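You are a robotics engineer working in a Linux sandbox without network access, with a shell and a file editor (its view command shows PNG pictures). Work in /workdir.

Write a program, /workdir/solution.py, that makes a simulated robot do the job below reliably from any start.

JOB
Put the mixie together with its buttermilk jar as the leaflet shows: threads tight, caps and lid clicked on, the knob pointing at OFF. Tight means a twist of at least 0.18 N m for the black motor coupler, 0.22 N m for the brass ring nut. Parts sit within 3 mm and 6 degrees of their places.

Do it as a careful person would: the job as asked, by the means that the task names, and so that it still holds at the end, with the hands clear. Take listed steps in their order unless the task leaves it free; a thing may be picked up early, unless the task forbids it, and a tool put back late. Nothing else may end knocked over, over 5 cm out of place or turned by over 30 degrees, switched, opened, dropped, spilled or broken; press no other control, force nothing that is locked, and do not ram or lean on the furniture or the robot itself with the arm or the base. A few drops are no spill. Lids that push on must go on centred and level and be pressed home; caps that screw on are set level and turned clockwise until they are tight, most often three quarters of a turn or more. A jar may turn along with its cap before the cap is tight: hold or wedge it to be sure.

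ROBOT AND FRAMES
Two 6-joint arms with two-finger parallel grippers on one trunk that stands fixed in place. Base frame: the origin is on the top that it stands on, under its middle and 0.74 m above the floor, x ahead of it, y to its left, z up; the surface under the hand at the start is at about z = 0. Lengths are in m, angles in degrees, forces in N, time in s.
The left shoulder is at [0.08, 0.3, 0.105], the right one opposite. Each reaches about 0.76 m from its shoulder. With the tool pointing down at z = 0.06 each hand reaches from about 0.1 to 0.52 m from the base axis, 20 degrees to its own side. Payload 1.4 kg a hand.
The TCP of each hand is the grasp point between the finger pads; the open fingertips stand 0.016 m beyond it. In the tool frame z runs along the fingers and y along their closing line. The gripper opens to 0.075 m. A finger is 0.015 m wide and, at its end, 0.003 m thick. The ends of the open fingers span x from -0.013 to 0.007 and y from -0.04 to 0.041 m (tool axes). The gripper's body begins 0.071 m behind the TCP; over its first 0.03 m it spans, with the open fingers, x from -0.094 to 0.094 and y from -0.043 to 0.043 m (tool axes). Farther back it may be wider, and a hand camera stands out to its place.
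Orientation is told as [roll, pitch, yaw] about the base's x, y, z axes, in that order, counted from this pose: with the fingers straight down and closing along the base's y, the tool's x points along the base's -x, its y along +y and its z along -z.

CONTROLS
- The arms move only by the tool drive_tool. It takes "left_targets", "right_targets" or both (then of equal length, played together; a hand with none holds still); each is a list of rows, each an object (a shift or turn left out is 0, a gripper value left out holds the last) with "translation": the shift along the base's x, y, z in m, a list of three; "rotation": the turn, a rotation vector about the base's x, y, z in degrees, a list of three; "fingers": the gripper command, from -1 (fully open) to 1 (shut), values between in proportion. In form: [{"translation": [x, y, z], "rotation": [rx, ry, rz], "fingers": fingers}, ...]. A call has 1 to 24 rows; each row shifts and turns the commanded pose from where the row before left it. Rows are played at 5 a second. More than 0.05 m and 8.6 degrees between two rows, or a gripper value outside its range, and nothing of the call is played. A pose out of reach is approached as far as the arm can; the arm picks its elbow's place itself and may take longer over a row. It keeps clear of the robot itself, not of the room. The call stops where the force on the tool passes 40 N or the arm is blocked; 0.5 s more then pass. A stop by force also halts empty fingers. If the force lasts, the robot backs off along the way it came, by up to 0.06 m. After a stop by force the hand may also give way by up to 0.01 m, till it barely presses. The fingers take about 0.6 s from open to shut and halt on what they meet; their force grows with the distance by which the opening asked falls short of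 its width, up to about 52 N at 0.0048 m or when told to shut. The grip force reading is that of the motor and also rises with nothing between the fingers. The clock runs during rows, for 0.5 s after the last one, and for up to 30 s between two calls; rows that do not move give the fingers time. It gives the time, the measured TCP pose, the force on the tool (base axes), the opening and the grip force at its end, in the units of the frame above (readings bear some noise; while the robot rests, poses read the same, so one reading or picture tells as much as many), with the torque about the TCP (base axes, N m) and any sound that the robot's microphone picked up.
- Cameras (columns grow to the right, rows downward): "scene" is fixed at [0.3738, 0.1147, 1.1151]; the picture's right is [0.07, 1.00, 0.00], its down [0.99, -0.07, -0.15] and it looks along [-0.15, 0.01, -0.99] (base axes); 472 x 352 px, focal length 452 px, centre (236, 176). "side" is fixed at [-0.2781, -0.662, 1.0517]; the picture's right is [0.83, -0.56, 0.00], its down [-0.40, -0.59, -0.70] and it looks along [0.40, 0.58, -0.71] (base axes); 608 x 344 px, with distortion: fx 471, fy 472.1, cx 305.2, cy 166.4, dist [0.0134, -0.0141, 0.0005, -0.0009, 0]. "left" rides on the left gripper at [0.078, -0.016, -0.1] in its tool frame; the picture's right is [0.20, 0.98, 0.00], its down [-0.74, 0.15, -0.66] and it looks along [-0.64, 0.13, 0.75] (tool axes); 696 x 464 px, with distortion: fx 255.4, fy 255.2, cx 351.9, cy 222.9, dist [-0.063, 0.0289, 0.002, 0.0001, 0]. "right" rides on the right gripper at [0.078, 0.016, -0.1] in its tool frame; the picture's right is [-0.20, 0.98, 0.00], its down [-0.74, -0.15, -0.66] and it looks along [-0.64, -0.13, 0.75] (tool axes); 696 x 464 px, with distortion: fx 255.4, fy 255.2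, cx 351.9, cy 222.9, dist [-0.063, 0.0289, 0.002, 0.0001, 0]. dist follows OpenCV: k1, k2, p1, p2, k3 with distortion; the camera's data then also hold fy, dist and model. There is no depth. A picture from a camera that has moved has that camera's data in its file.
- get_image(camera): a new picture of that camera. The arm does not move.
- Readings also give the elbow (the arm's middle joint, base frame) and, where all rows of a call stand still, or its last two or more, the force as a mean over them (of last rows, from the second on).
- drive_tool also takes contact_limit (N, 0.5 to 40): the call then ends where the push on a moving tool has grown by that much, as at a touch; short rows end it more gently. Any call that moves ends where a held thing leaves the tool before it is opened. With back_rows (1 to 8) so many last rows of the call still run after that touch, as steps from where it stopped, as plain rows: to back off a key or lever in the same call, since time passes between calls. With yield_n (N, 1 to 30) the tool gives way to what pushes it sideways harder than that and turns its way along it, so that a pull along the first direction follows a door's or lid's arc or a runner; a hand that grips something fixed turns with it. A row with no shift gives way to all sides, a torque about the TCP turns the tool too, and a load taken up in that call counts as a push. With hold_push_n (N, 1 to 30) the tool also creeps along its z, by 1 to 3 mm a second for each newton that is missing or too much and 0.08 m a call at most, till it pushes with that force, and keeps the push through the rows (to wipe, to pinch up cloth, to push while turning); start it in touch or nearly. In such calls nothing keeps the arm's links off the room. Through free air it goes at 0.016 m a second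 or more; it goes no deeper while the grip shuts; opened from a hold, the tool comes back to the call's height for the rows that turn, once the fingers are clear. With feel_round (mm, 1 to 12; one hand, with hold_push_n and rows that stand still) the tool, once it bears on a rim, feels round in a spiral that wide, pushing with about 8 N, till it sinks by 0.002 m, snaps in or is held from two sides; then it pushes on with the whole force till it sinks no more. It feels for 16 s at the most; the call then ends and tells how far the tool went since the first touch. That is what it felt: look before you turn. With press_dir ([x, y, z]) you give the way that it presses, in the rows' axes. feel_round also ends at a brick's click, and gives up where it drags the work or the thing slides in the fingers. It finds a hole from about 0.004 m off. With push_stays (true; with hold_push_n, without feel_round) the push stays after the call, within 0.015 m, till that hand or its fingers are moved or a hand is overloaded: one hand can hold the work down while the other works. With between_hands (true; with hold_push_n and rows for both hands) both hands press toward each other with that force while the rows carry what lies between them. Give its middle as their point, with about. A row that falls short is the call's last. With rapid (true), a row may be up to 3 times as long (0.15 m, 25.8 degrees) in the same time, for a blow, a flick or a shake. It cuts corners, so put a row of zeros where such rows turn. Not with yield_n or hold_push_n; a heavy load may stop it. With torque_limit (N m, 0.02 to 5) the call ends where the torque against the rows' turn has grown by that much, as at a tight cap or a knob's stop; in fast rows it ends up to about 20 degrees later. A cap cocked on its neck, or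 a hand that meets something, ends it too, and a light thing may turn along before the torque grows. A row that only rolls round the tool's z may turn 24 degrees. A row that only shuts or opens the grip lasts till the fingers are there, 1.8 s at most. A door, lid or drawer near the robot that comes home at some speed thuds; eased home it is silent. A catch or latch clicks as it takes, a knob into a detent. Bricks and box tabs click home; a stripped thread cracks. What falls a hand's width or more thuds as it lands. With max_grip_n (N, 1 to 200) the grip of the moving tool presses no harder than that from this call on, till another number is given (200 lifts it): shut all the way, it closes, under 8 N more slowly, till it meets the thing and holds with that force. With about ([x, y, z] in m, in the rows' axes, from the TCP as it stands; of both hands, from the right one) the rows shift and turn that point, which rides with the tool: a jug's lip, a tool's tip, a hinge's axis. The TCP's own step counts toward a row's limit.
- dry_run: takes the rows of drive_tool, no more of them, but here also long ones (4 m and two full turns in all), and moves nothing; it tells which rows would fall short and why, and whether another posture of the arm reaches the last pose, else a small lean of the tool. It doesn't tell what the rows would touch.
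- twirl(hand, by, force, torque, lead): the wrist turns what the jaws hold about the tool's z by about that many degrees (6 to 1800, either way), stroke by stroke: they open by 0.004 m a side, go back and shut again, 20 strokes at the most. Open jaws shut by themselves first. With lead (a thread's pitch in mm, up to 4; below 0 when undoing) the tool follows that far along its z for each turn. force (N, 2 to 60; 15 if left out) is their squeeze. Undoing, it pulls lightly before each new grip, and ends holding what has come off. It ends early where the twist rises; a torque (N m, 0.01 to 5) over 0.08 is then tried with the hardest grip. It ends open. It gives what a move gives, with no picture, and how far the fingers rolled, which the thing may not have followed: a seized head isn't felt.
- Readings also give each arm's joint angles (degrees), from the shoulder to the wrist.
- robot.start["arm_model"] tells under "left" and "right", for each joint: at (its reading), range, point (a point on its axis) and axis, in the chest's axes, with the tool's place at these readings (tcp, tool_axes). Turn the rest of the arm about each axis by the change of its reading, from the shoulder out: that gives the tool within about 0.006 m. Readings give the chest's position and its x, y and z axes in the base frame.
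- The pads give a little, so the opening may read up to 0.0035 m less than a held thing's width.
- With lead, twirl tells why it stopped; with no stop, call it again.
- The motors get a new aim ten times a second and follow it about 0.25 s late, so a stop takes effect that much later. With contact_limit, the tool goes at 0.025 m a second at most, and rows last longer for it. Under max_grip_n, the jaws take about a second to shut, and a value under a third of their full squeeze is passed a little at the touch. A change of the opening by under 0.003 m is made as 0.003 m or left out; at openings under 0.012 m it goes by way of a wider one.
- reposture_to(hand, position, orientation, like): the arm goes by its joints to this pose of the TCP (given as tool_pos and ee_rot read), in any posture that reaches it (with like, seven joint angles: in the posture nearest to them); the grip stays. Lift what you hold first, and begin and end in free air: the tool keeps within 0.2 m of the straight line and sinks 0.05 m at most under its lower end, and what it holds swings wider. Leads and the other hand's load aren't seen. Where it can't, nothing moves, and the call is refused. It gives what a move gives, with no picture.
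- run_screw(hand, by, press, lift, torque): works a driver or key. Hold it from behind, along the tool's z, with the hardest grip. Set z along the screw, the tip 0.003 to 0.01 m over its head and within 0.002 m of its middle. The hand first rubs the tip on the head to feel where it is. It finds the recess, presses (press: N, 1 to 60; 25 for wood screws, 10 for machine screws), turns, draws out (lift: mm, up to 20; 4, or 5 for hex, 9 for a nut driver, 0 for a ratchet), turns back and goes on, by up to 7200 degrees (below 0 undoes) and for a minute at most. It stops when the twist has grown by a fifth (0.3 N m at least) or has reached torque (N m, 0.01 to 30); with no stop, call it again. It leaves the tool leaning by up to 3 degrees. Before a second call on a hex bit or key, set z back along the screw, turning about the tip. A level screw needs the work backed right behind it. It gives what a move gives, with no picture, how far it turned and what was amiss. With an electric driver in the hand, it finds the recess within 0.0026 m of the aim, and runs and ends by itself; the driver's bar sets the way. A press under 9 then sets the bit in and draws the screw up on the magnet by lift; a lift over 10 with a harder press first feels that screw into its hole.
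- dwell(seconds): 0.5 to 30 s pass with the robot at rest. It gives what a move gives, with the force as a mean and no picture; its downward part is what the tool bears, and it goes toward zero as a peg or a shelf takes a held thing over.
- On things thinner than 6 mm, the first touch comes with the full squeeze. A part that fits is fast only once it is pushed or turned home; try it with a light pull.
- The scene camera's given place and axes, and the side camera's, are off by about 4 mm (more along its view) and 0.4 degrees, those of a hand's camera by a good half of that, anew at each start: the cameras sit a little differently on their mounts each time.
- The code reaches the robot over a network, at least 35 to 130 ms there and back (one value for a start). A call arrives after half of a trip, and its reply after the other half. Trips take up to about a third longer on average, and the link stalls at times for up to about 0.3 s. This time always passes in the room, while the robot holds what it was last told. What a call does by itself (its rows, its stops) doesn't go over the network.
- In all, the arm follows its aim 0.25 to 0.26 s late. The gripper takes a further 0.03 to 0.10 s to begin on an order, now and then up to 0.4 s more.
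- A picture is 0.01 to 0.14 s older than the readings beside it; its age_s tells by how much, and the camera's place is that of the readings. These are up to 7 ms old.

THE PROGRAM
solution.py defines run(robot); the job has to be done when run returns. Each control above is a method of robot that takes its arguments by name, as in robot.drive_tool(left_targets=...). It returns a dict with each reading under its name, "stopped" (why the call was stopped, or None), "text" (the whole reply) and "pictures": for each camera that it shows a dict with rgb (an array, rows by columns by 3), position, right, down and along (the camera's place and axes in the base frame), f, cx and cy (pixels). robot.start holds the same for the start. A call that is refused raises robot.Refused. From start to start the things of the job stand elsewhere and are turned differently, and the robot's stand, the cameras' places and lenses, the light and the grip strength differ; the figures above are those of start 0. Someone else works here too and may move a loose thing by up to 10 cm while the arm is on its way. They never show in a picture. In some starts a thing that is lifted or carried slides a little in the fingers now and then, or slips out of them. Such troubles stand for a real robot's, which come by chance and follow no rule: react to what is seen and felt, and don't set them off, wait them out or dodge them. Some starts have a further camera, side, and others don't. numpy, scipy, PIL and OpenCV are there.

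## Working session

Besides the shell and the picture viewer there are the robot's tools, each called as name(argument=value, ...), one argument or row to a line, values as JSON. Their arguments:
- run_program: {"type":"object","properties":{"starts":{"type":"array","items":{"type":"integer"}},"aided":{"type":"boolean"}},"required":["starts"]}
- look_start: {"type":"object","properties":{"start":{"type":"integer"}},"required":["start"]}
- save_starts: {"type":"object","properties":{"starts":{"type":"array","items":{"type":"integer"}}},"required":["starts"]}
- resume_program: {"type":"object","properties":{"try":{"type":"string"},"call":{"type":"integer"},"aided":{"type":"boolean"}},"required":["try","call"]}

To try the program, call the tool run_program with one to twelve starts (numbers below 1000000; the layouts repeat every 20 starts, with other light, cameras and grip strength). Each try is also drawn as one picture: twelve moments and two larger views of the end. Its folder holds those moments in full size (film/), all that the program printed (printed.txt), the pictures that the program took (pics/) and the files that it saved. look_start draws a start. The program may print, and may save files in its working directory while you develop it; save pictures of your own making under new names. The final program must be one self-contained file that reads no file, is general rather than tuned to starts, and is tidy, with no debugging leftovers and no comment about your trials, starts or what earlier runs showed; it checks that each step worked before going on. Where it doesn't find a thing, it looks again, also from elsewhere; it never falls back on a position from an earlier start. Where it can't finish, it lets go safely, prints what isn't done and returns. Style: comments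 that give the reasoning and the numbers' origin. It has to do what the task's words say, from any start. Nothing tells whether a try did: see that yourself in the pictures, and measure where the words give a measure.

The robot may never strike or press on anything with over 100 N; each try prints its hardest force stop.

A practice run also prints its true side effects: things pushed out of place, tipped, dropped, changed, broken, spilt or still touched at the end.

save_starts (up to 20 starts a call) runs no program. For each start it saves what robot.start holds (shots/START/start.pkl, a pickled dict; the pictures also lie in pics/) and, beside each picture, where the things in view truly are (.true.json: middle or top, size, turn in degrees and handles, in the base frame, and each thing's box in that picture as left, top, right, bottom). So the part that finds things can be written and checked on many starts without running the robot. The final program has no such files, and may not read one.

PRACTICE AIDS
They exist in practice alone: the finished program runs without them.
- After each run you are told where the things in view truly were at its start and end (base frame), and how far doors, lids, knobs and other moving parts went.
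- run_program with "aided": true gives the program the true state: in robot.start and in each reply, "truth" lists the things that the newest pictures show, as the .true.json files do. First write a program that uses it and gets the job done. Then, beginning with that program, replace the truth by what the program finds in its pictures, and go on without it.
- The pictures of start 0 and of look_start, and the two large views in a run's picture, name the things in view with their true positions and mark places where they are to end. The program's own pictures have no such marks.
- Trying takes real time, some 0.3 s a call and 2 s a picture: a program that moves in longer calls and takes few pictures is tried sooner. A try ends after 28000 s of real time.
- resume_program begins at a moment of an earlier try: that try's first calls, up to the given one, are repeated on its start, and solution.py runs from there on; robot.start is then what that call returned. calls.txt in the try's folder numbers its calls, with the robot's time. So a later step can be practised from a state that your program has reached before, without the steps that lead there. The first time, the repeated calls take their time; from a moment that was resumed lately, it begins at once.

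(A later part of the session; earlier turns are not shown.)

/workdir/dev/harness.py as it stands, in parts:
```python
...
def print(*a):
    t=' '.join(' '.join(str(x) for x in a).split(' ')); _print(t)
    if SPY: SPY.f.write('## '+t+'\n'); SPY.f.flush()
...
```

```bash
cd /workdir && cat src/p4_arm.py src/p3b_find.py
```

```text
# ---------------------------------------------------------------- the arms

DOWN = np.diag([-1.0, 1.0, -1.0])  # the tool's axes at roll, pitch and yaw zero
FULL_GAP = 75 * MM
# Fitted to calibration pictures: how far each joint gives per N m of weight, and half its play.
SAG = np.radians([0, 0.06, 0.08, 0.22, 0.35, 0.35])
PLAY = np.radians([0.12, 0.04, 0.04, 0, 0.04, 0])
STIFFNESS = np.array([80, 80, 80, 10, 10, 10.0])  # N m for each radian that a joint lags its command
WRIST = 3  # the joint that pitches the hand; its range ends where the tool would stand upright high up


class Failed(Exception):
    """A step did not work."""


def hand_at(tip, yaw, lean):
    """Tool pose with the fingertips at `tip`, pointing `lean` degrees off the vertical toward `yaw`.

    The closing line stays level, so the pads lie flat on an upright part at any lean.
    """
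    R = turn(Z, yaw) @ turn(Y, -lean) @ DOWN
    return Pose(R, tip - R @ TIP)


class Arm:
    """Kinematics and error model of one arm. `pose()` is where the tool truly is."""

    def __init__(self, belief, start, side):
        self.belief, self.side, self.sign = belief, side, 1 if side == 'left' else -1
        model = start['arm_model'][side]
        chest = Pose(np.array(start['chest axes']).T, start['chest position'])
        self.used = [i for i, axis in enumerate(model['axis']) if any(axis)]
        self.axes = unit(np.array(model['axis'])[self.used]) @ chest.R.T
        self.points = chest(np.array(model['point'])[self.used])
        self.q0 = np.radians(model['at'])[self.used]
        self.tool0 = chest @ Pose(rot(rotvec(np.array(model['tool_axes']).T)), model['tcp'])
        self.limits = np.radians(np.array(model['range'])[self.used] + [1.5, -1.5])
        self.limits[2, 0] = np.radians(24)  # rows fall short before the elbow is straight
        # Errors: joint zeros, sag, joint scale, a passing rest that fades as the arm moves, and
        # the seat of each joint on the link before it.
        self.passing = np.radians([0.07, 0.05, 0.05, 0.06, 0.08, 0.08])
        sd = np.r_[np.radians([0.5, 0.6, 0.6, 1.8, 1.5, 2.8]), np.radians([0.001, 0.02, 0.02, 0.1, 0.1, 0.1]),
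                   [0.003] * 6, self.passing, spread([5, 2.5, 1.5], 0.25), np.tile(spread(0.8, 0.12), 5)]
        self.errors = np.zeros(len(sd))
        self.index = belief.add(self, sd)
        self.q, self.slack, self.cache = self.q0, np.zeros(6), None
        self.gap, self.shut, self.held, self.held_gap, self.trim = FULL_GAP, False, None, 0.0, np.zeros(6)
        self.command = self.read = self.tool_reading(start)
        self.mount = self.read.inv() @ Picture(start['pictures'][side]).given
        self.camera = Body(belief, 'camera', [], self, self.mount, spread(2.3, 0.15))
        self.hand = Body(belief, 'hand', HAND, self, Pose(), spread(0, 0))
        self.fingers = [Body(belief, 'finger', finger_shapes(s), self, Pose(), spread(0, 0)) for s in (1, -1)]
        self.take(start)

    def tool_reading(self, reply):
        R = Rotation.from_euler('xyz', reply[self.side + '_ee_rot'], degrees=True).as_matrix()
        return Pose(R @ DOWN, reply[self.side + '_tool_pos'])

    def take(self, reply):
        self.gap = reply[self.side + '_finger_gap']
        self.force = np.array(reply[self.side + '_wrist_force'])
        self.torque = np.array(reply[self.side + '_ft_torque'])
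        for finger, s in zip(self.fingers, (1, -1)):
            finger.local = Pose(None, Y * s * self.gap / 2)
        self.arrive(self.tool_reading(reply), np.radians(reply[self.side + '_joint angles'])[self.used])

    def arrive(self, read, near):
        q = self.solve(read, near, lambda q: (self.nominal(q), self.twists(q)))
        fade = np.exp(-np.abs(q - self.q).sum() / np.radians(25) - 0.03)
        self.slack, self.q, self.read, self.cache = self.slack_at(q), q, read, None
        i = np.arange(18, 24) + self.index.start
        self.errors[18:24] *= fade
        self.belief.P[i] *= fade
        self.belief.P[:, i] *= fade
        self.belief.P[i, i] += (1 - fade ** 2) * self.passing ** 2

    def rest(self, trust):
        """Where the command stands can't be read; on average it is where the empty tool comes to rest."""
        self.command = self.command.nudged(trust * self.read.minus(self.command))

    def slack_at(self, q):
        return np.clip(self.slack + 0.5 * (q - self.q), -PLAY, PLAY)

    def links(self, q):
        """Rigid motion (R, t) of each link away from its place in the arm model; q may be a batch."""
        R, t, out = np.broadcast_to(np.eye(3), q.shape[:-1] + (3, 3)), 0.0, []
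        for j, (axis, point) in enumerate(zip(self.axes, self.points)):
            K, a = skew(axis), (q[..., j] - self.q0[j])[..., None, None]
            following = R @ (np.eye(3) + np.sin(a) * K + (1 - np.cos(a)) * (K @ K))
            R, t = following, t + (R - following) @ point
            out.append((R, t))
        return out

    def nominal(self, q):
        return Pose(*self.links(q)[-1]) @ self.tool0

    def joints(self, q):
        links = self.links(q)
        return (np.array([R @ a for (R, _), a in zip(links, self.axes)]),
                np.array([R @ p + t for (R, t), p in zip(links, self.points)]),
                links[-1][0] @ self.tool0.p + links[-1][1], [np.eye(3)] + [R for R, _ in links[:-1]])

    def twists(self, q):
        axes, points, tcp, _ = self.joints(q)
        return np.c_[np.cross(axes, tcp - points), axes].T

    def model(self, q):
        """The true tool pose at these joint readings, and how it changes with the errors."""
        axes, p, tcp, seats = self.joints(q)
        twists = np.c_[np.cross(axes, tcp - p), axes].T
        # Rough masses (kg) beyond each joint; the sag figures were fitted with the same ones.
        mass = np.array([0, 1.5, 1.0, 0.45, 0.4, 0.78])
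        middles = np.array([p[0], (p[1] + p[2]) / 2, (p[2] + p[3]) / 2, p[4], p[5], 0.65 * p[5] + 0.35 * tcp])
        torque = np.array([np.cross(mass[j:] @ (middles[j:] - p[j]), -9.81 * Z) @ axes[j] for j in range(6)])
        zero, sag, scale, passing = self.errors[:24].reshape(4, 6)
        seating = np.hstack([lever(R, point, tcp) for R, point in zip(seats, p)])
        bent = q + zero + (SAG + sag) * torque + scale * (q - self.q0) + passing - self.slack_at(q)
        return (self.nominal(bent).nudged(seating @ self.errors[24:]),
                np.c_[twists, twists * torque, twists * (q - self.q0), twists, seating])

    def state(self):
        self.cache = self.cache or self.model(self.q)
        return self.cache

    def pose(self):
        return self.state()[0]

    def tip(self):
        return self.pose()(TIP)

    def jacobian(self, point):
        J = np.zeros((6, len(self.belief.P)))
        J[:, self.index] = lever(np.eye(3), self.pose().p, point) @ self.state()[1]
        return J

    def correct(self, d):
        self.errors, self.cache = self.errors + d, None

    @staticmethod
    def solve(target, q, model):
        for _ in range(40):
            pose, J = model(q)
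            miss = target.minus(pose)
            if np.abs(miss).max() < 2e-5:
                break
            step = np.linalg.solve(J[:, :6].T @ J[:, :6] + 1e-6 * np.eye(6), J[:, :6].T @ miss)
            q = q + step / max(1.0, np.abs(step).max() / 0.4)
        return q

    def reach(self, target):
        """Joint readings that put the tool truly at `target`, or None."""
        q = np.radians([0, 15, 90, 60, 90, 0])
        q[0] = np.radians(self.bearing(target.p)) * self.axes[0, 2]
        q = self.solve(target, q, lambda q: (self.nominal(q), self.twists(q)))
        if np.abs(target.minus(self.nominal(q))).max() > 1e-3 or self.beyond(q) > 0.1:
            return None
        q = self.solve(target, q, self.model)
        return q if self.beyond(q) <= 0 else None

    def lean_to(self, target):
        """Joint readings for `target`, leaning the tool outward about its tip as far as is needed."""
        axis = turn(Z, self.bearing(target.p))[:, 1]
        for extra in range(0, 45, 2):
            q = self.reach(target.turned(turn(axis, -extra), target(TIP)))
            if q is not None:
                return q
        raise Failed(f'a pose is out of the {self.side} arm\'s reach')

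    def aim(self, target, force=(0, 0, 0), point=TIP):
        """The command that puts the tool truly at `target` while that point of it exerts this force."""
        q = self.solve(target.nudged(self.trim), self.q, self.model)
        if self.beyond(q) > np.radians(5):
            raise Failed(f'a pose is out of the {self.side} arm\'s reach')
        twists, limits = self.twists(q), (self.limits + np.radians([-1.2, 1.2])).T
        lag = (twists[:3] - skew(target.R @ point) @ twists[3:]).T / STIFFNESS[:, None]
        wanted = np.clip(q, *limits) + lag @ force
        # What the wrist can't give at the end of its range is made up by slanting the force outward.
        level = lag[WRIST] * [1, 1, 0]
        wanted += lag @ level * (np.clip(wanted, *limits) - wanted)[WRIST] / (level @ level)
        return self.nominal(np.clip(wanted, *limits))

    def strength(self, q):
        """The hardest downward push (N) of the fingertips that slants by no more than 1 in 5."""
        way = self.twists(q)[:3, WRIST]
        spare = STIFFNESS[WRIST] * (self.limits[WRIST, 1] + np.radians(1.2) - q[WRIST])
        return spare / max(-way[2] - 0.2 * np.hypot(*way[:2]), 1e-3)

    def beyond(self, q):
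        return np.maximum(self.limits[:, 0] - q, q - self.limits[:, 1]).max(-1)

    def bearing(self, point):
        return heading(point - self.points[0])

    def balls(self, q, gap=None, load=True):
        """Middles (for a batch of q) and radii of balls that cover the arm and what it holds."""
        half, eye = (self.gap if gap is None else gap) / 2 / MM, self.mount.p / MM + [10, 0, -10]
        hand = [(-44, 0, -110, 36), (-44, 0, -155, 36), (*eye, 20), (45, eye[1] / 2, -112, 14)]
        for s in (1, -1):
            hand += [(-78, s * 28, -77, 22), (-10, s * 28, -77, 22)]
            hand += [(x, s * (half + y), z, r) for x, y, z, r in (
                (1, 0, 10, 6), (-5, 0, -2, 10), (-10, 2, -20, 15), (-4, 10, -52, 15), (-38, 8, -38, 15),
                (-75, 10, -64, 16))]
        hand = np.array(hand) * MM
        if self.held and load:
            radius, height = size_of(self.held.name)
            rim = np.vstack([ring_of(max(radius - 0.01, 0), z, 6) for z in (0.005, height - 0.005)]
                            + [offset.p for _, offset in self.held.shapes[2:]])
            hand = np.vstack([hand, np.c_[self.held.local(rim), np.full(len(rim), 0.011)]])
        links, p = self.links(q), self.points
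        groups = [(1, [(p[1] + p[2]) / 2, p[2]], [0.045, 0.055]), (2, np.linspace(p[2], p[3], 5)[1:], [0.042] * 4),
                  (3, [p[4]], [0.042]), (4, [p[5]], [0.038]), (5, self.tool0(hand[:, :3]), hand[:, 3])]
        middles = [np.array(c) @ np.swapaxes(links[j][0], -1, -2) + links[j][1][..., None, :] for j, c, _ in groups]
        return np.concatenate(middles, -2), np.hstack([r for _, _, r in groups])


# ---------------------------------------------------------------- finding a part anew

class Tint:
    """A colour as two ratios that shade leaves alone, and its range of brightness."""

    def __init__(self, red, yellow, darkest, brightest):
        self.ratios, self.darkest, self.brightest = np.array([red, yellow]), darkest, brightest
        self.width = 0.17 + 0.22 * np.hypot(red, yellow)  # colour casts shift the ratios by about 0.1

    def likeness(self, rgb):
        colour = rgb @ OPPONENT
        light = colour[..., 0]
        off = (((colour[..., 1:] / (light[..., None] + 10) - self.ratios) / self.width) ** 2).sum(-1)
        off += (np.log((light + 1) / (np.clip(light, self.darkest, self.brightest) + 1)) / 0.3) ** 2
        return 1 / (1 + off ** 2)


RED, BLACK = Tint(0.72, 0.3, 25, 120), Tint(-0.02, -0.02, 0, 55)
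WHITE, STEEL = Tint(-0.01, 0.05, 85, 255), Tint(0, 0.03, 30, 255)
# Each part's colour, and radius and height (mm) of a circle on its upper face that shows it.
FACES = {
    'motor': (RED, 51, 114), 'shield': (Tint(-0.04, -0.04, 65, 200), 12, 8.5), 'coupler': (BLACK, 12, 19.5),
    'spindle': (Tint(0.01, 0.1, 70, 255), 11, 15.5), 'foot': (BLACK, 34, 45), 'jar': (STEEL, 52, 64),
    'seal': (Tint(0.84, 0.5, 35, 170), 20, 5.5), 'nut': (Tint(0.22, 0.65, 35, 200), 18, 11.5),
    'spacer': (Tint(0.47, 0.71, 45, 200), 7, 8.5), 'whipper': (STEEL, 18, 4), 'lid': (WHITE, 42, 14),
    'cap': (Tint(-0.31, -0.66, 25, 170), 5, 17.5), 'stopper': (RED, 8, 21.5), 'knob': (WHITE, 12, 18.5)}


def patch(xs, ys, z):
    return np.array([(x, y, z) for x in xs for y in ys], float)


# Coloured places (mm) that tell how a part is turned: the panel, the lugs, the handle, the pointer.
MARKS = {'motor': (RED, patch((-134, -122, -104), np.linspace(-36, 36, 9), PANEL_Z + 0.5)),
         'foot': (BLACK, thrice(patch((51, 53), (-4, -2, 0, 2, 4), 9))),
         'jar': (BLACK, patch((-4, 0, 4), (-70, -76, -82, -88), 55)),
         'knob': (RED, np.array([(4, 1, 18.5), (4, -1, 18.5), (6, 0, 18.5), (8, 0, 18.5), (10, 0, 18.5)]))}


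def colour_at(picture, tint, points, solids):
    """How like `tint` the picture is at these points, and which of them can be seen."""
    camera = picture.camera.pose()
    q = camera.inv()(points)
    seen = picture.inside(q, 2)
    for solid in solids:
        seen[seen] = ~solid.hides(camera.p, points[seen], 0.0)
    return tint.likeness(picture.sample(picture.project(q))) * seen, seen


def likely_places(picture, name, level, solids):
    """Where an upright part on this level would show its colour and its outline, best first."""
    camera, (tint, radius, height), shape = picture.camera.pose(), FACES[name], SHAPES[name][0]
    cell = 1.5 * MM
    xs, ys = (np.arange(max(c - 0.33, low), min(c + 0.33, high), cell)
              for c, low, high in zip(camera.p, (0.03, -0.7), (0.555, 0.7)))
    grid = np.stack([*np.meshgrid(xs, ys), np.full((len(ys), len(xs)), level)], -1)
    like, seen = colour_at(picture, tint, grid + height * MM * Z, [])

    def round_about(image, r):
        n = int(round(r / cell))
        kernel = cv2.circle(np.zeros((2 * n + 1, 2 * n + 1), np.float32), (n, n), n, 1)
        return cv2.filter2D(image.astype(np.float32), -1, kernel / kernel.sum(), borderType=cv2.BORDER_CONSTANT)

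    within, outside = round_about(like, radius * MM), round_about(like, shape.rz[:, 0].max() + 7 * MM)
    places = grid[(within > 0.45) & (within > outside + 0.08)]
    places = places[::1 + len(places) // 20000]
    offset = camera.p - places
    distance = np.hypot(offset[:, 0], offset[:, 1])
    band, score = (np.arctan2(distance, offset[:, 2]) / 0.1).astype(int), np.zeros(len(places))
    for k in np.unique(band):
        points, tangents, _ = shape.edges(eye := np.array([np.tan(0.1 * k + 0.05), 0, 1]) * offset[0, 2], 2 * MM)
        pick = np.flatnonzero(~shape.hides(eye, points))
        pick = pick[np.linspace(0, len(pick) - 1, 40).astype(int)]
        facing = rot(np.arctan2(offset[band == k, 1:2], offset[band == k, :1]) * Z).transpose(0, 2, 1)
        a, b = (picture.project(camera.inv()(places[band == k, None] + p[pick] @ facing))
                for p in (points, points + MM * tangents))
        score[band == k] = picture.edge_strength(a, (b - a)[..., ::-1] * [-1, 1]).mean(1)
    order = np.argsort(-score)
    places = places[order[score[order] > 0.2]]
    for solid in solids:
        places = places[~solid.hides(camera.p, places + height * MM * Z, 0.0)]
    while len(places):
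        yield places[0]
        places = places[np.linalg.norm(places - places[0], axis=1) > 12 * MM]


def turn_of(picture, body, solids):
    """By how many degrees the body has to be turned to bring its mark onto that in the picture."""
    tint, points = MARKS[body.name]
    angles = np.arange(-180, 180, 1.5)
    like, seen = colour_at(picture, tint, body.pose()(points * MM @ rot(np.radians(-angles)[:, None] * Z)), solids)
    score = like.sum(1) / np.maximum(seen.sum(1), len(points) / (3 if body.name == 'foot' else 1.2))
    k = score.argmax()
    if score[k] < 0.25 + np.percentile(score, 30):
        return None
    off = wrap(angles - angles[k])
    return angles[k] + np.average(off, weights=np.maximum(score - 0.7 * score[k], 0) * (np.abs(off) < 40))


def sightings(picture, name, level, solids, count=3):
    """Poses at which the part may stand in this picture, each with its agreement from 0 to 1."""
    found = []
    for place in itertools.islice(likely_places(picture, name, level, solids), count):
        scratch, view = Belief(), copy.copy(picture)
        view.camera, view.fingers = Body(scratch, 'camera', [], None, picture.camera.pose(), spread(0, 0)), []
        body = Body(scratch, name, SHAPES[name][:1], None, Pose(None, place), spread(2, [1.5, 1.5, 0]))
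        sight = np.r_[place - view.camera.pose().p, 0, 0, 0]
        scratch.P[body.index, body.index] += 0.04 ** 2 * np.outer(sight, sight)  # heights are unsure
        agreement = scratch.fit([view], [body], solids + [body]).get(name, 0)
        tint, radius, height = FACES[name]
        like, seen = colour_at(view, tint, body.pose()(ring_of(radius, height, 24)[None] * MM), solids)
        if name in MARKS:
            angle = turn_of(view, body, solids + [body])
            if angle is None:
                continue
            body.local = body.local @ Pose(turn(Z, angle))
        found.append((agreement * min(1.0, like.mean() / 0.6), body.pose()))
    return sorted(found, key=lambda f: -f[0])
```

```bash
cd /workdir && grep -n 'sight\|adopt\|SURVEY\|FIND' runs/020_start13/calls.log | cut -c1-200 | head -60; cat dev/ed.py dev/at
```

```text
5:#  sight jar 1.17 [386.7 472.7 -4.1] 3
6:#  adopt jar
7:#  sight knob 1.13 [397.5 307.1 -3. ] 9
8:#  adopt knob
12:#  sight jar 1.22 [411.5 469.7 -5.7] 1
13:#  sight foot 1.19 [238. 467.5 5.9] 4
14:#  adopt foot
15:#  sight seal 1.06 [237.1 287.9 13.3] 0
16:#  adopt seal
17:#  sight spacer 1.03 [327.4 296.1 11. ] 0
18:#  adopt spacer
22:#  sight seal 1.14 [242.8 307.7 11.3] 0
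23:#  sight knob 1.1 [428.7 324.6 -1.5] 10
24:#  sight spacer 1.1 [332.4 315.9 10.4] 0
25:#  sight motor 0.78 [369.5 98.4 -2.7] -2
26:#  adopt motor
27:#  sight stopper 0.74 [465.1 45.2 -0.8] 0
28:#  adopt stopper
32:#  sight knob 1.1 [440.2 319.6 0.4] -4
33:#  sight spacer 1.07 [345.1 312.3 9.7] 0
34:#  sight lid 1.03 [ 450.7 -144.1 0.7] 0
35:#  adopt lid
36:#  sight jar 0.99 [427.1 482.8 1.2] 4
37:#  sight nut 0.81 [346.9 -89.7 3.2] 0
38:#  adopt nut
42:#  sight motor 1.22 [381.3 92.3 0.2] 8
43:#  sight whipper 1.19 [ 336.3 -180.2 5.4] 0
44:#  adopt whipper
45:#  sight seal 1.11 [258.1 307.9 9.5] 0
46:#  sight spacer 1.09 [347.9 312.7 10.2] 0
47:#  sight shield 1.08 [259.2 -73.7 6.4] 0
48:#  adopt shield
49:#  sight nut 1.07 [348.7 -91. 4.5] 0
50:#  sight lid 1.07 [ 454.3 -147.5 1.6] 0
51:#  sight coupler 1.07 [ 248.7 -153.6 6.4] 0
52:#  adopt coupler
56:#  sight lid 1.1 [ 437.4 -149.5 -5.1] 0
57:#  sight stopper 1.01 [ 416.6 -299. 0.2] 0
58:#  adopt stopper
62:#  sight cap 1.26 [ 315. -277.7 3.2] 0
63:#  adopt cap
64:#  sight whipper 1.14 [ 333.1 -188.7 0.1] 0
65:#  sight spindle 1.13 [ 232.4 -235.1 -1.9] 0
66:#  adopt spindle
67:#  sight nut 1.1 [ 349.4 -101.3 -0.9] 0
68:#  sight lid 1.09 [ 452.2 -158.6 0.7] 0
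69:#  sight coupler 0.95 [ 246.8 -158.3 -1.4] 0
73:#  sight cap 1.23 [ 305.5 -262.5 3.8] 0
74:#  sight whipper 1.2 [ 319.5 -173.6 6.2] 0
75:#  sight lid 1.19 [ 435.7 -141.3 8.1] 0
76:#  sight shield 1.05 [245.5 -65.3 7.3] 0
77:#  sight coupler 1.04 [ 232.7 -144.4 5.6] 0
78:#  sight spindle 1.02 [ 220.9 -221.8 0.1] 0
79:#  sight nut 0.9 [337.6 -79.5 2.3] 0
83:#  sight lid 1.32 [ 431.1 -146.8 3.5] 0
84:#  sight whipper 1.22 [ 315. -180.1 3.6] 0
85:#  sight cap 1.19 [ 301.7 -268.4 5.5] 0
86:#  sight nut 1.04 [328.7 -90.5 2.2] 0
87:#  sight stopper 1.04 [ 414. -296.2 3.7] 0
91:#  sight lid 1.26 [ 433.9 -147.5 3.8] 0
def sub(path, *pairs):
    s=open(path).read()
    for a,b in zip(pairs[::2],pairs[1::2]):
        assert s.count(a)==1,(path,s.count(a),a)
        s=s.replace(a,b)
    open(path,'w').write(s)
#!/bin/bash
# at RUN PATTERN before after [width] [occurrence]
f=$(ls -d /workdir/runs/$1* | head -1)/calls.log
n=$(grep -n "$2" $f | sed -n "${6:-1}p" | cut -d: -f1)
sed -n "$((n-$3)),$((n+$4))p" $f | grep -v '^#  relook\|^[0-9]* image' | sed -E 's/^#  //; s/ +/ /g; s/\[ /[/g; s/\. / /g; s/\.\]/]/g; s/ \]/]/g; s/ drive / /; s/ t[0-9.]+ / /; s/ [0-9.]+s / /; s/ (left|right)_mean force: \[[^]]*\]( \|)?//g' | cut -c1-${5:-200}
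```

```bash
cd /workdir && grep -n 'stopper' runs/020_start13/calls.log | grep -v 'look' | cut -c1-200 | head -30; grep -n 'adopt' runs/020_start*/calls.log | awk -F: '$2>110' | cut -c1-100
```

```text
27:#  sight stopper 0.74 [465.1 45.2 -0.8] 0
28:#  adopt stopper
57:#  sight stopper 1.01 [ 416.6 -299. 0.2] 0
58:#  adopt stopper
87:#  sight stopper 1.04 [ 414. -296.2 3.7] 0
99:#  sight stopper 0.8 [463.3 107.4 3.3] 0
100:#  adopt stopper
108:#  SURVEY stopper [461. 105.5 3.9] tilt[0. 0.] yaw -0.1 TRUE [ 414. -290. 4.] top 25 tilt 0 yaw -7.0
1403:#  CHECKPOINT stopper 724 t 1265.3 real 2208
1404:## stopper: no hand can bring the stopper to its place
1407:#  CHECKPOINT stopper 726 t 1298.8 real 2307
1408:## stopper: no hand can bring the stopper to its place
1411:#  CHECKPOINT stopper 728 t 1332.0 real 2393
1412:## stopper: no hand can bring the stopper to its place
1415:#  CHECKPOINT stopper 730 t 1365.2 real 2473
1416:## stopper: no hand can bring the stopper to its place
1419:#  CHECKPOINT stopper 732 t 1398.3 real 2552
1420:## stopper: no hand can bring the stopper to its place
1423:#  CHECKPOINT stopper 734 t 1431.7 real 2631
1424:## stopper: no hand can bring the stopper to its place
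1427:#  CHECKPOINT stopper 736 t 1464.9 real 2715
1428:## stopper: no hand can bring the stopper to its place
1431:#  CHECKPOINT stopper 738 t 1498.1 real 2807
1432:## stopper: no hand can bring the stopper to its place
1433:## GAVE UP no hand can bring the stopper to its place
runs/020_start16/calls.log:193:#  adopt coupler
runs/020_start25/calls.log:1106:#  adopt whipper
```

```bash
cd /workdir && cat src/p3_belief.py
```

```text
# ---------------------------------------------------------------- what is where
# One Kalman filter holds the arms' errors, the camera mounts and the poses of all parts. Every
# picture corrects it by the edges of the known shapes, so the arms are calibrated as they work.

def spread(shift_mm, turn_degrees):
    """Six standard deviations; each argument is one number or three."""
    return np.r_[np.broadcast_to(shift_mm, 3) * MM, np.radians(np.broadcast_to(turn_degrees, 3))]


def lever(axes, origin, point):
    """How `point` moves and turns when a frame at `origin` is nudged along and about `axes`."""
    return np.block([[axes, -skew(point - origin) @ axes], [np.zeros((3, 3)), axes]])


class Body:
    """A frame with shapes that rides on its parent, or on the table if it has none."""

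    def __init__(self, belief, name, shapes, parent, local, sd):
        self.belief, self.name, self.parent, self.local = belief, name, parent, local
        self.shapes = [s if isinstance(s, tuple) else (s, Pose()) for s in shapes]
        self.index = belief.add(self, sd)

    def base(self):
        return self.parent.pose() if self.parent else Pose()

    def pose(self):
        return self.base() @ self.local

    def jacobian(self, point):
        J = self.parent.jacobian(point) if self.parent else np.zeros((6, len(self.belief.P)))
        J[:, self.index] = lever(self.base().R, self.pose().p, point)
        return J

    def correct(self, d):
        self.local = self.local.nudged(d)

    def attach(self, parent):
        """Change the parent; the pose and all that is known about it stay."""
        pose = self.pose()
        before = self.jacobian(pose.p)
        self.parent = parent
        self.local = self.base().inv() @ pose
        after = self.jacobian(pose.p)
        own = after[:, self.index].copy()
        after[:, self.index] = 0
        F = np.eye(len(self.belief.P))
        F[self.index] = np.linalg.solve(own, before - after)
        self.belief.P = F @ self.belief.P @ F.T

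    def loosen(self, sd):
        """The body may have moved by this much (parent's axes)."""
        self.belief.P[self.index, self.index] += np.diag(sd ** 2)

    def reset(self, parent, local, sd):
        self.parent, self.local = parent, local
        self.belief.P[self.index] = 0
        self.belief.P[:, self.index] = 0
        self.loosen(sd)

    def expect(self, local, sd):
        """Take in that the body rests at this local pose, to within sd."""
        H = np.eye(len(self.belief.P))[self.index]
        self.belief.update(H, local.minus(self.local), np.diag(sd ** 2))

    def hides(self, eye, points, grow):
        hidden = np.zeros(len(points), bool)
        pose = self.pose()
        for shape, offset in self.shapes:
            if not isinstance(shape, Lines):
                back = (pose @ offset).inv()
                hidden |= shape.hides(back(eye), back(points), grow)
        return hidden


class Outline:
    """The visible edge points of one body in one picture."""

    def __init__(self, body, picture, points, tangents):
        camera = picture.camera.pose()
        self.body, self.picture, self.points = body, picture, points
        q = camera.inv()(points)
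        self.uv = picture.project(q)
        per_metre = np.stack([(picture.project(q + 1e-5 * axis) - self.uv) / 1e-5 for axis in camera.R], -1)
        along = unit(np.einsum('nij,nj->ni', per_metre, tangents))
        self.normal = np.c_[-along[:, 1], along[:, 0]]
        middle = points.mean(0)
        # Pixel motion for a nudge of the body against the camera, and that nudge for each state.
        self.flow = np.concatenate([per_metre, np.cross((points - middle)[:, None], per_metre)], -1)
        self.G = body.jacobian(middle) - picture.camera.jacobian(middle)
        # Blur and small errors of the shapes shift a whole outline, most of all in depth.
        sight = middle - camera.p
        pixel = np.linalg.norm(sight) / picture.focal[0]
        size = np.sqrt(((points - middle) ** 2).sum(1).mean())
        self.floor = np.diag(np.r_[[0.15 * pixel] * 3, [0.3 * pixel / size] * 3] ** 2)
        self.floor[:3, :3] += np.outer(sight, sight) * (0.25 * pixel / size) ** 2

    def measure(self, reach):
        """Distance in pixels from each point to the nearest clear edge, and that edge's weight."""
        s = np.arange(-reach - 1, reach + 1.01, 0.5)
        across = self.uv[:, None] + s[:, None] * self.normal[:, None]
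        along = (self.normal[:, ::-1] * [1, -1])[:, None]
        colour = sum(self.picture.sample(across + k * along) for k in (-1, 0, 1)) / 3
        slope = np.linalg.norm((colour[:, 2:] - colour[:, :-2]) @ OPPONENT, axis=-1)
        contrast = (slope / (colour[:, 1:-1].mean(-1) + 20))[:, 1:-1]
        peak = (slope[:, 1:-1] >= slope[:, 2:]) & (slope[:, 1:-1] > slope[:, :-2])
        strength = peak * contrast ** 2 / (contrast ** 2 + 0.06 ** 2)
        k = (strength * np.exp(-0.5 * (s[2:-2] / (0.6 * reach)) ** 2)).argmax(1)
        i = np.arange(len(k))
        a, b, c = slope[i, k], slope[i, k + 1], slope[i, k + 2]
        weight = strength[i, k]
        return np.where(weight > 0, s[k + 2] + 0.25 * (a - c) / np.minimum(a - 2 * b + c, -1e-6), 0), weight

    def agreement(self):
        distance, weight = self.measure(2)
        return float(np.mean(weight * (np.abs(distance) < 1)))

    def score(self, nudges):
        """Mean edge strength under the outline for each of many nudges."""
        pick = slice(None, None, 1 + len(self.uv) // 90)
        uv = self.uv[pick] + np.einsum('nij,kj->kni', self.flow[pick], nudges)
        return self.picture.edge_strength(uv, self.normal[pick]).mean(1)


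class Belief:
    def __init__(self):
        self.P = np.zeros((0, 0))
        self.frames = []
        self.random = np.random.default_rng(0)

    def add(self, frame, sd):
        n = len(self.P)
        self.P = block_diag(self.P, np.diag(np.asarray(sd) ** 2))
        self.frames.append(frame)
        return slice(n, len(self.P))

    def correct(self, d):
        for frame in self.frames:
            frame.correct(d[frame.index])

    def snapshot(self):
        return self.P.copy(), [dict(vars(frame)) for frame in self.frames]

    def restore(self, snapshot):
        self.P = snapshot[0].copy()
        for frame, values in zip(self.frames, snapshot[1]):
            vars(frame).update(values)

    def update(self, H, residual, noise):
        K = np.linalg.solve(H @ self.P @ H.T + noise, H @ self.P).T
        self.correct(K @ residual)
        self.shrink(K, H)

    def shrink(self, K, H):
        P = self.P - K @ (H @ self.P)
        self.P = (P + P.T) / 2

    def outlines(self, picture, bodies, solids):
        camera = picture.camera.pose()
        rows = [np.zeros((0, 7))]
        for k, body in enumerate(bodies):
            pose = body.pose()
            for shape, offset in body.shapes:
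                frame = pose @ offset
                eye = frame.inv()(camera.p)
                if not isinstance(shape, Convex):
                    points, tangents, _ = shape.edges(eye, 2.5 * np.linalg.norm(eye) / picture.focal[0])
                    rows.append(np.c_[frame(points), tangents @ frame.R.T, np.full(len(points), k)])
        rows = np.vstack(rows)
        rows = rows[picture.inside(camera.inv()(rows[:, :3]), 5)]
        for solid in solids:
            # Keep 1.5 mm away from the outline of another body, whose own edge would mislead.
            own = rows[:, 6] == (bodies.index(solid) if solid in bodies else -1)
            hidden = solid.hides(camera.p, rows[:, :3], 1.5 * MM)
            hidden[own] = solid.name != 'finger' and solid.hides(camera.p, rows[own, :3], 0.0)
            rows = rows[~hidden]
        groups = [(body, rows[rows[:, 6] == k]) for k, body in enumerate(bodies)]
        return [Outline(body, picture, r[:, :3], r[:, 3:6]) for body, r in groups if len(r) >= 10]

    def search(self, outlines):
        """Sample the present uncertainty for the state that lays the outlines on edges."""
        G = np.vstack([o.G for o in outlines])
        pixels = block_diag(*[np.linalg.qr(o.flow.reshape(-1, 6) / np.sqrt(len(o.uv)), mode='r') for o in outlines])
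        values, vectors = np.linalg.eigh(pixels @ G @ self.P @ G.T @ pixels.T)
        wide = values > 1.0
        if not wide.any():
            return np.zeros(len(self.P))
        modes = self.P @ G.T @ pixels.T @ vectors[:, wide] / np.sqrt(values[wide])
        nudges = (G @ modes).reshape(len(outlines), 6, -1)
        best = np.zeros((1, wide.sum()))
        cov = np.eye(wide.sum())
        for count in (2500, 1000, 600, 400, 400, 400) if values.max() > 9 else (400, 300, 200):
            tries = best[self.random.integers(len(best), size=count)]
            tries = np.vstack([best, tries + self.random.normal(size=tries.shape) @ np.linalg.cholesky(cov).T])
            score = sum(np.sqrt(len(o.uv)) * o.score(tries @ n.T) for o, n in zip(outlines, nudges))
            order = np.argsort(0.04 * (tries ** 2).sum(1) - score)
            best = tries[order[:6]]
            cov = 0.4 * np.atleast_2d(np.cov(tries[order[:25]].T)) + np.diag(0.2 / values[wide])
        return modes @ best[0]

    def fit(self, pictures, bodies, solids):
        """Correct the state by these pictures; tells how well each body's outline agrees (0 to 1)."""
        def outlines(skip=()):
            return [o for p in pictures for o in self.outlines(p, bodies + p.fingers, solids)
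                    if (o.body, o.picture) not in skip]

        seen = outlines()
        if not seen:
            return {}
        moved = self.search(seen)
        self.correct(moved)
        agreement, poor = {}, []
        for reach in (4, 2.5, 2):
            seen = outlines(poor)
            if reach == 2:
                agreement = {(o.body, o.picture): (o.agreement(), len(o.uv)) for o in seen}
                poor = [key for key, (a, _) in agreement.items() if a < 0.3]
                seen = [o for o in seen if (o.body, o.picture) not in poor]
            if not seen:
                self.correct(-moved)
                return {}
            edges = [(np.einsum('ni,nij->nj', o.normal, o.flow),) + o.measure(reach) for o in seen]
            step = np.zeros(len(self.P))
            for _ in range(3):
                H, z, noise = [], [], []
                for o, (A, distance, weight) in zip(seen, edges):
                    w = np.sqrt(weight / (1 + ((distance - A @ (o.G @ step)) / (0.3 * reach)) ** 2))
                    Q, S = np.linalg.qr(A * w[:, None])
                    H.append(S @ o.G)
                    z.append(Q.T @ (w * distance))
                    noise.append(0.8 * np.eye(6) + S @ o.floor @ S.T)
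                H = np.vstack(H)
                K = np.linalg.solve(H @ self.P @ H.T + block_diag(*noise), H @ self.P).T
                step = K @ (np.hstack(z) + H @ moved) - moved
            self.correct(step)
            moved = moved + step
        self.shrink(K, H)
        result = {}
        for (body, _), pair in agreement.items():
            result.setdefault(body.name, []).append(pair)
        return {name: float(np.average([a for a, _ in v], weights=[n for _, n in v])) for name, v in result.items()}
```

```bash
cd /workdir && cat > dev/sq.py <<'E'
import re,glob,sys,numpy as np
T=[];F=[]
for f in sorted(glob.glob('runs/0[12][0-9]_start*/calls.log')):
    L=open(f).read().split('\n'); tr={}
    for l in L:
        m=re.match(r'#  SURVEY (\w+) .*TRUE \[ *(\S+) +(\S+) +(\S+?) *\]',l)
        if m: tr[m[1]]=np.array([float(m[2]),float(m[3])])
    if not tr: continue
    best={}
    for l in L:
        if 'SURVEY' in l: break
        m=re.match(r'#  sight (\w+) (\S+) \[ *(\S+) +(\S+)',l)
        if m and m[1] in tr:
            d=np.hypot(*(np.array([float(m[3]),float(m[4])])-tr[m[1]]))
            if d>50: F.append((f[5:16],m[1],float(m[2]),round(d)))
            else: T.append(float(m[2])); best[m[1]]=max(best.get(m[1],0),float(m[2]))
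    print(f[5:16],{k:v for k,v in best.items() if v<1.0})
print(np.percentile(T,[1,5,10,25,50]),len(T)); print(F)
E
python3 dev/sq.py; cat src/p2_parts.py | cut -c1-160 | head -100
```

```text
019_start0/ {'stopper': 0.97}
019_start1/ {}
019_start19 {'stopper': 0.95}
019_start2/ {'stopper': 0.99}
019_start3/ {'stopper': 0.97}
019_start4/ {'stopper': 0.91}
019_start5/ {'coupler': 0.92}
019_start8/ {'coupler': 0.98}
020_start10 {'knob': 0.95, 'stopper': 0.94, 'spindle': 0.93}
020_start12 {}
020_start13 {}
020_start14 {}
020_start15 {}
020_start16 {}
020_start17 {'spindle': 0.98}
020_start18 {'stopper': 0.96}
020_start25 {'coupler': 0.95}
020_start28 {}
020_start6/ {}
020_start7/ {}
[0.79 0.91 0.94 1.01 1.09] 957
[('019_start19', 'spindle', 0.84, 556), ('019_start3/', 'spindle', 0.91, 531), ('019_start4/', 'spacer', 0.75, 397), ('019_start5/', 'spindle', 0.82, 393), ('020_start12', 'spindle', 1.02, 543), ('020_start13', 'stopper', 0.74, 339), ('020_start13', 'stopper', 0.8, 400), ('020_start16', 'spindle', 0.73, 600), ('020_start17', 'spindle', 0.91, 560), ('020_start18', 'spindle', 1.0, 550), ('020_start18', 'spindle', 0.76, 318), ('020_start25', 'shield', 0.81, 366), ('020_start25', 'spindle', 0.73, 389), ('020_start6/', 'spindle', 0.98, 536), ('020_start6/', 'shield', 0.78, 369), ('020_start6/', 'lid', 0.73, 102), ('020_start6/', 'spindle', 0.86, 528), ('020_start7/', 'spindle', 0.87, 572), ('020_start7/', 'stopper', 0.73, 397)]


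# ---------------------------------------------------------------- the parts
# All sizes are in mm, measured from hand-camera pictures. A part's frame lies on its axis, at its
# lowest point; with all frames turned alike the mixie looks as in the leaflet.

def ring_of(radius, height, count=12, phase=0.0):
    a = np.radians(phase + np.arange(count) * 360.0 / count)
    return np.c_[radius * np.cos(a), radius * np.sin(a), np.full(count, height)]


def box(x, y, z):
    return Convex(np.array([[a, b, c] for a in x for b in y for c in z]) * MM)


def thrice(pairs):
    return np.vstack([np.array(pairs, float) @ turn(Z, a).T for a in (0, 120, 240)])


def rod(radius, a, b):
    a, b = np.array(a, float), np.array(b, float)
    length = np.linalg.norm(b - a)
    shape = Lathe([(0, 0, '-'), (radius, 0, '-s'), (radius, length, '-'), (0, length, '-')])
    return shape, Pose(swing(Z, b - a), a * MM)


def rounded_square(half, corner, height):
    return np.vstack([ring_of(corner, height, 16) + [x, y, 0]
                      for x in (half - corner, corner - half) for y in (half - corner, corner - half)])


KNOB_X = -113.0
PANEL_Z = 42.0
SHAPES = {
    'motor': [
        Lathe([(0, 90, '-'), (55.8, 90, '-'), (55.8, 100, 'cs'), (55.8, 112, 'o'), (54, 113.9, 'o'),
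               (47.9, 113.9, 'o'), (46.8, 112, 'o'), (46.8, 100, 'c'), (4, 100, '-'), (4, 108, '-'),
               (3, 108, '-'), (3, 117, '-'), (0, 117, '-')]),
        Lines(thrice([[(48, s * 6.5, 113.9), (53.5, s * 7.4, 113.9)] for s in (1, -1)])),
        Lines([[(-138, s * 40.3, 41), (-84, s * 40.3, 41)] for s in (1, -1)]),
        box((-141.5, -79), (-39.5, 39.5), (8, 40.5)),
        Convex(np.vstack([rounded_square(82, 50, 6), rounded_square(82, 50, 26),
                          rounded_square(71, 46, 88), rounded_square(63, 42, 99.3)]) * MM),
        (Lathe([(0, 0, '-'), (2.8, 0, '-s'), (2.8, 9, 'o'), (1.8, 10, 'o'), (0, 10, '-')]),
         Pose(None, np.array([KNOB_X, 0, PANEL_Z]) * MM))],
    'shield': [Lathe([(4, 0, '-'), (18.8, 0.3, 'os'), (18.8, 7.3, 'o'), (18, 8, 'o'), (4, 8, 'c')])],
    'coupler': [Lathe([(3.1, 0, '-'), (15.8, 0, 'os'), (15.9, 19, 'c'), (11.3, 19, '-'), (10.3, 17.9, 'c'),
                       (10.3, 10.5, '-'), (3.1, 10.5, '-')])],
    'spindle': [Lathe([(0, 0, '-'), (9.7, 0.4, 'os'), (9.7, 9.3, '-'), (16.1, 9.3, 'os'), (16.1, 15, 'o'),
                       (4, 15, '-s'), (4, 68, '-'), (3, 68, '-s'), (3, 75, 'o'), (2, 76, 'o'), (0, 76, '-')])],
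    'foot': [
        Lathe([(42, 0, '-'), (45.5, 0, 'os'), (45.5, 38, '-'), (49.9, 38, 'os'), (49.9, 47, 'c'),
               (45.9, 47, 'c'), (45.9, 43, '-'), (13, 43, '-'), (14.2, 54, '-s'), (14.2, 63.7, 'o'),
               (12, 65, '-'), (9.1, 65, 'c'), (4.2, 65, 'c'), (4.2, 40, '-'), (42, 40, '-')]),
        Lines(thrice([[(47.5, s * 5, 11), (54.5, s * 5, 11)] for s in (1, -1)]))],
    'seal': [Lathe([(14.4, 0, '-'), (25.8, 0, 'os'), (26.1, 4.3, 'o'), (25.4, 5, 'o'), (14.4, 5, 'c')])],
    'jar': [
        Lathe([(14.8, 2.5, 'o'), (46, 0, '-'), (50.1, 2, 'os'), (58, 64.5, '-'), (60, 66, 'f'), (59, 67.7, 'f'),
               (56.5, 67.6, 'c'), (45, 4.3, '-'), (15.2, 4.3, 'o')]),
        rod(6.6, (0, -59, 48.7), (0, -78, 48.7)), rod(6.6, (0, -93.3, 12), (0, -93.3, 36))],
    'nut': [Lathe([(14.3, 0.5, 'o'), (21.9, 0.4, 'os'), (22, 10, 'o'), (21.3, 11, 'o'), (14.3, 11, 'c')])],
    'spacer': [Lathe([(4.3, 0, '-'), (9.9, 0.2, 'os'), (10, 7, 'c'), (9, 8, 'o'), (4.3, 8, 'o')])],
    'whipper': [Lathe([(4.1, 0, '-'), (27, 2.2, 'o'), (27.1, 2.7, 'o'), (8.8, 3.1, '-s'), (8.8, 11.2, 'o'),
                       (8.3, 12, 'o'), (4.1, 12, 'c')])],
    'cap': [Lathe([(0, 0, '-'), (10.9, 1, 'os'), (11.2, 9.5, 'os'), (9.4, 15.2, 'c'), (0, 17, '-')])],
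    'lid': [Lathe([(50, 0, '-'), (55, 0, '-'), (55, 6.2, '-'), (62, 6.2, 'os'), (62.1, 10.1, 'o'),
                   (18, 15, '-s'), (18, 25, 'o'), (16.3, 27, 'o'), (11.2, 27, 'c'), (10, 12, '-')])],
    'stopper': [Lathe([(0, 0, '-'), (9.5, 0.5, 'os'), (9.5, 7.5, '-'), (15.7, 7.5, 'os'), (15.8, 17.8, 'os'),
                       (13, 21, 'c'), (0, 21, '-')])],
    'knob': [Lathe([(0, 0, '-'), (18.2, 0.3, 'os'), (18.1, 15.3, 'os'), (15.9, 17.9, 'o'), (0, 18, '-')]),
             Lines([[(1.5, s * 3.5, 18.1), (12, s * 0.8, 18.1)] for s in (1, -1)])],
}


def size_of(name):
    """Radius and height in m."""
    return SHAPES[name][0].rz.max(0)


# A finger in its own frame: tool axes, with the pad at y = 0 and the back toward +y. It is a beak:
# nearly straight on the camera's side, with a wing that sweeps out toward -x.
FINGER_EDGES = np.array([[(-7.5, -0.4, 11.4), (-42.1, 1.7, -26.1)], [(-3, 0, 15), (5, 0, 14.9)],
                         [(6.5, 3.8, 9.1), (6.5, 7.5, -11.9)], [(6.7, 10.1, -18.5), (6.6, 22.9, -48.7)]])
FINGER_SECTIONS = [(15, -4.5, 6, 2.7), (-15, -32, 7, 8.2), (-48, -65, 8, 22.6), (-72, -94, 8, 23)]  # z, x, x, y
TIP = np.array([0.7, 0, 15.0]) * MM  # the middle between the fingertips, in the tool frame


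def finger_shapes(side):
    slices = [np.array([(x, side * y, z) for x in (back, front) for y in (0, thick)]) * MM
              for z, back, front, thick in FINGER_SECTIONS]
    return [Lines(FINGER_EDGES * [1, side, 1])] + [Convex(np.vstack(s)) for s in zip(slices, slices[1:])]


HAND = [box((-94, 6), (-44, 44), (-92, -62)), box((-76, -12), (-32, 32), (-200, -90))]
```

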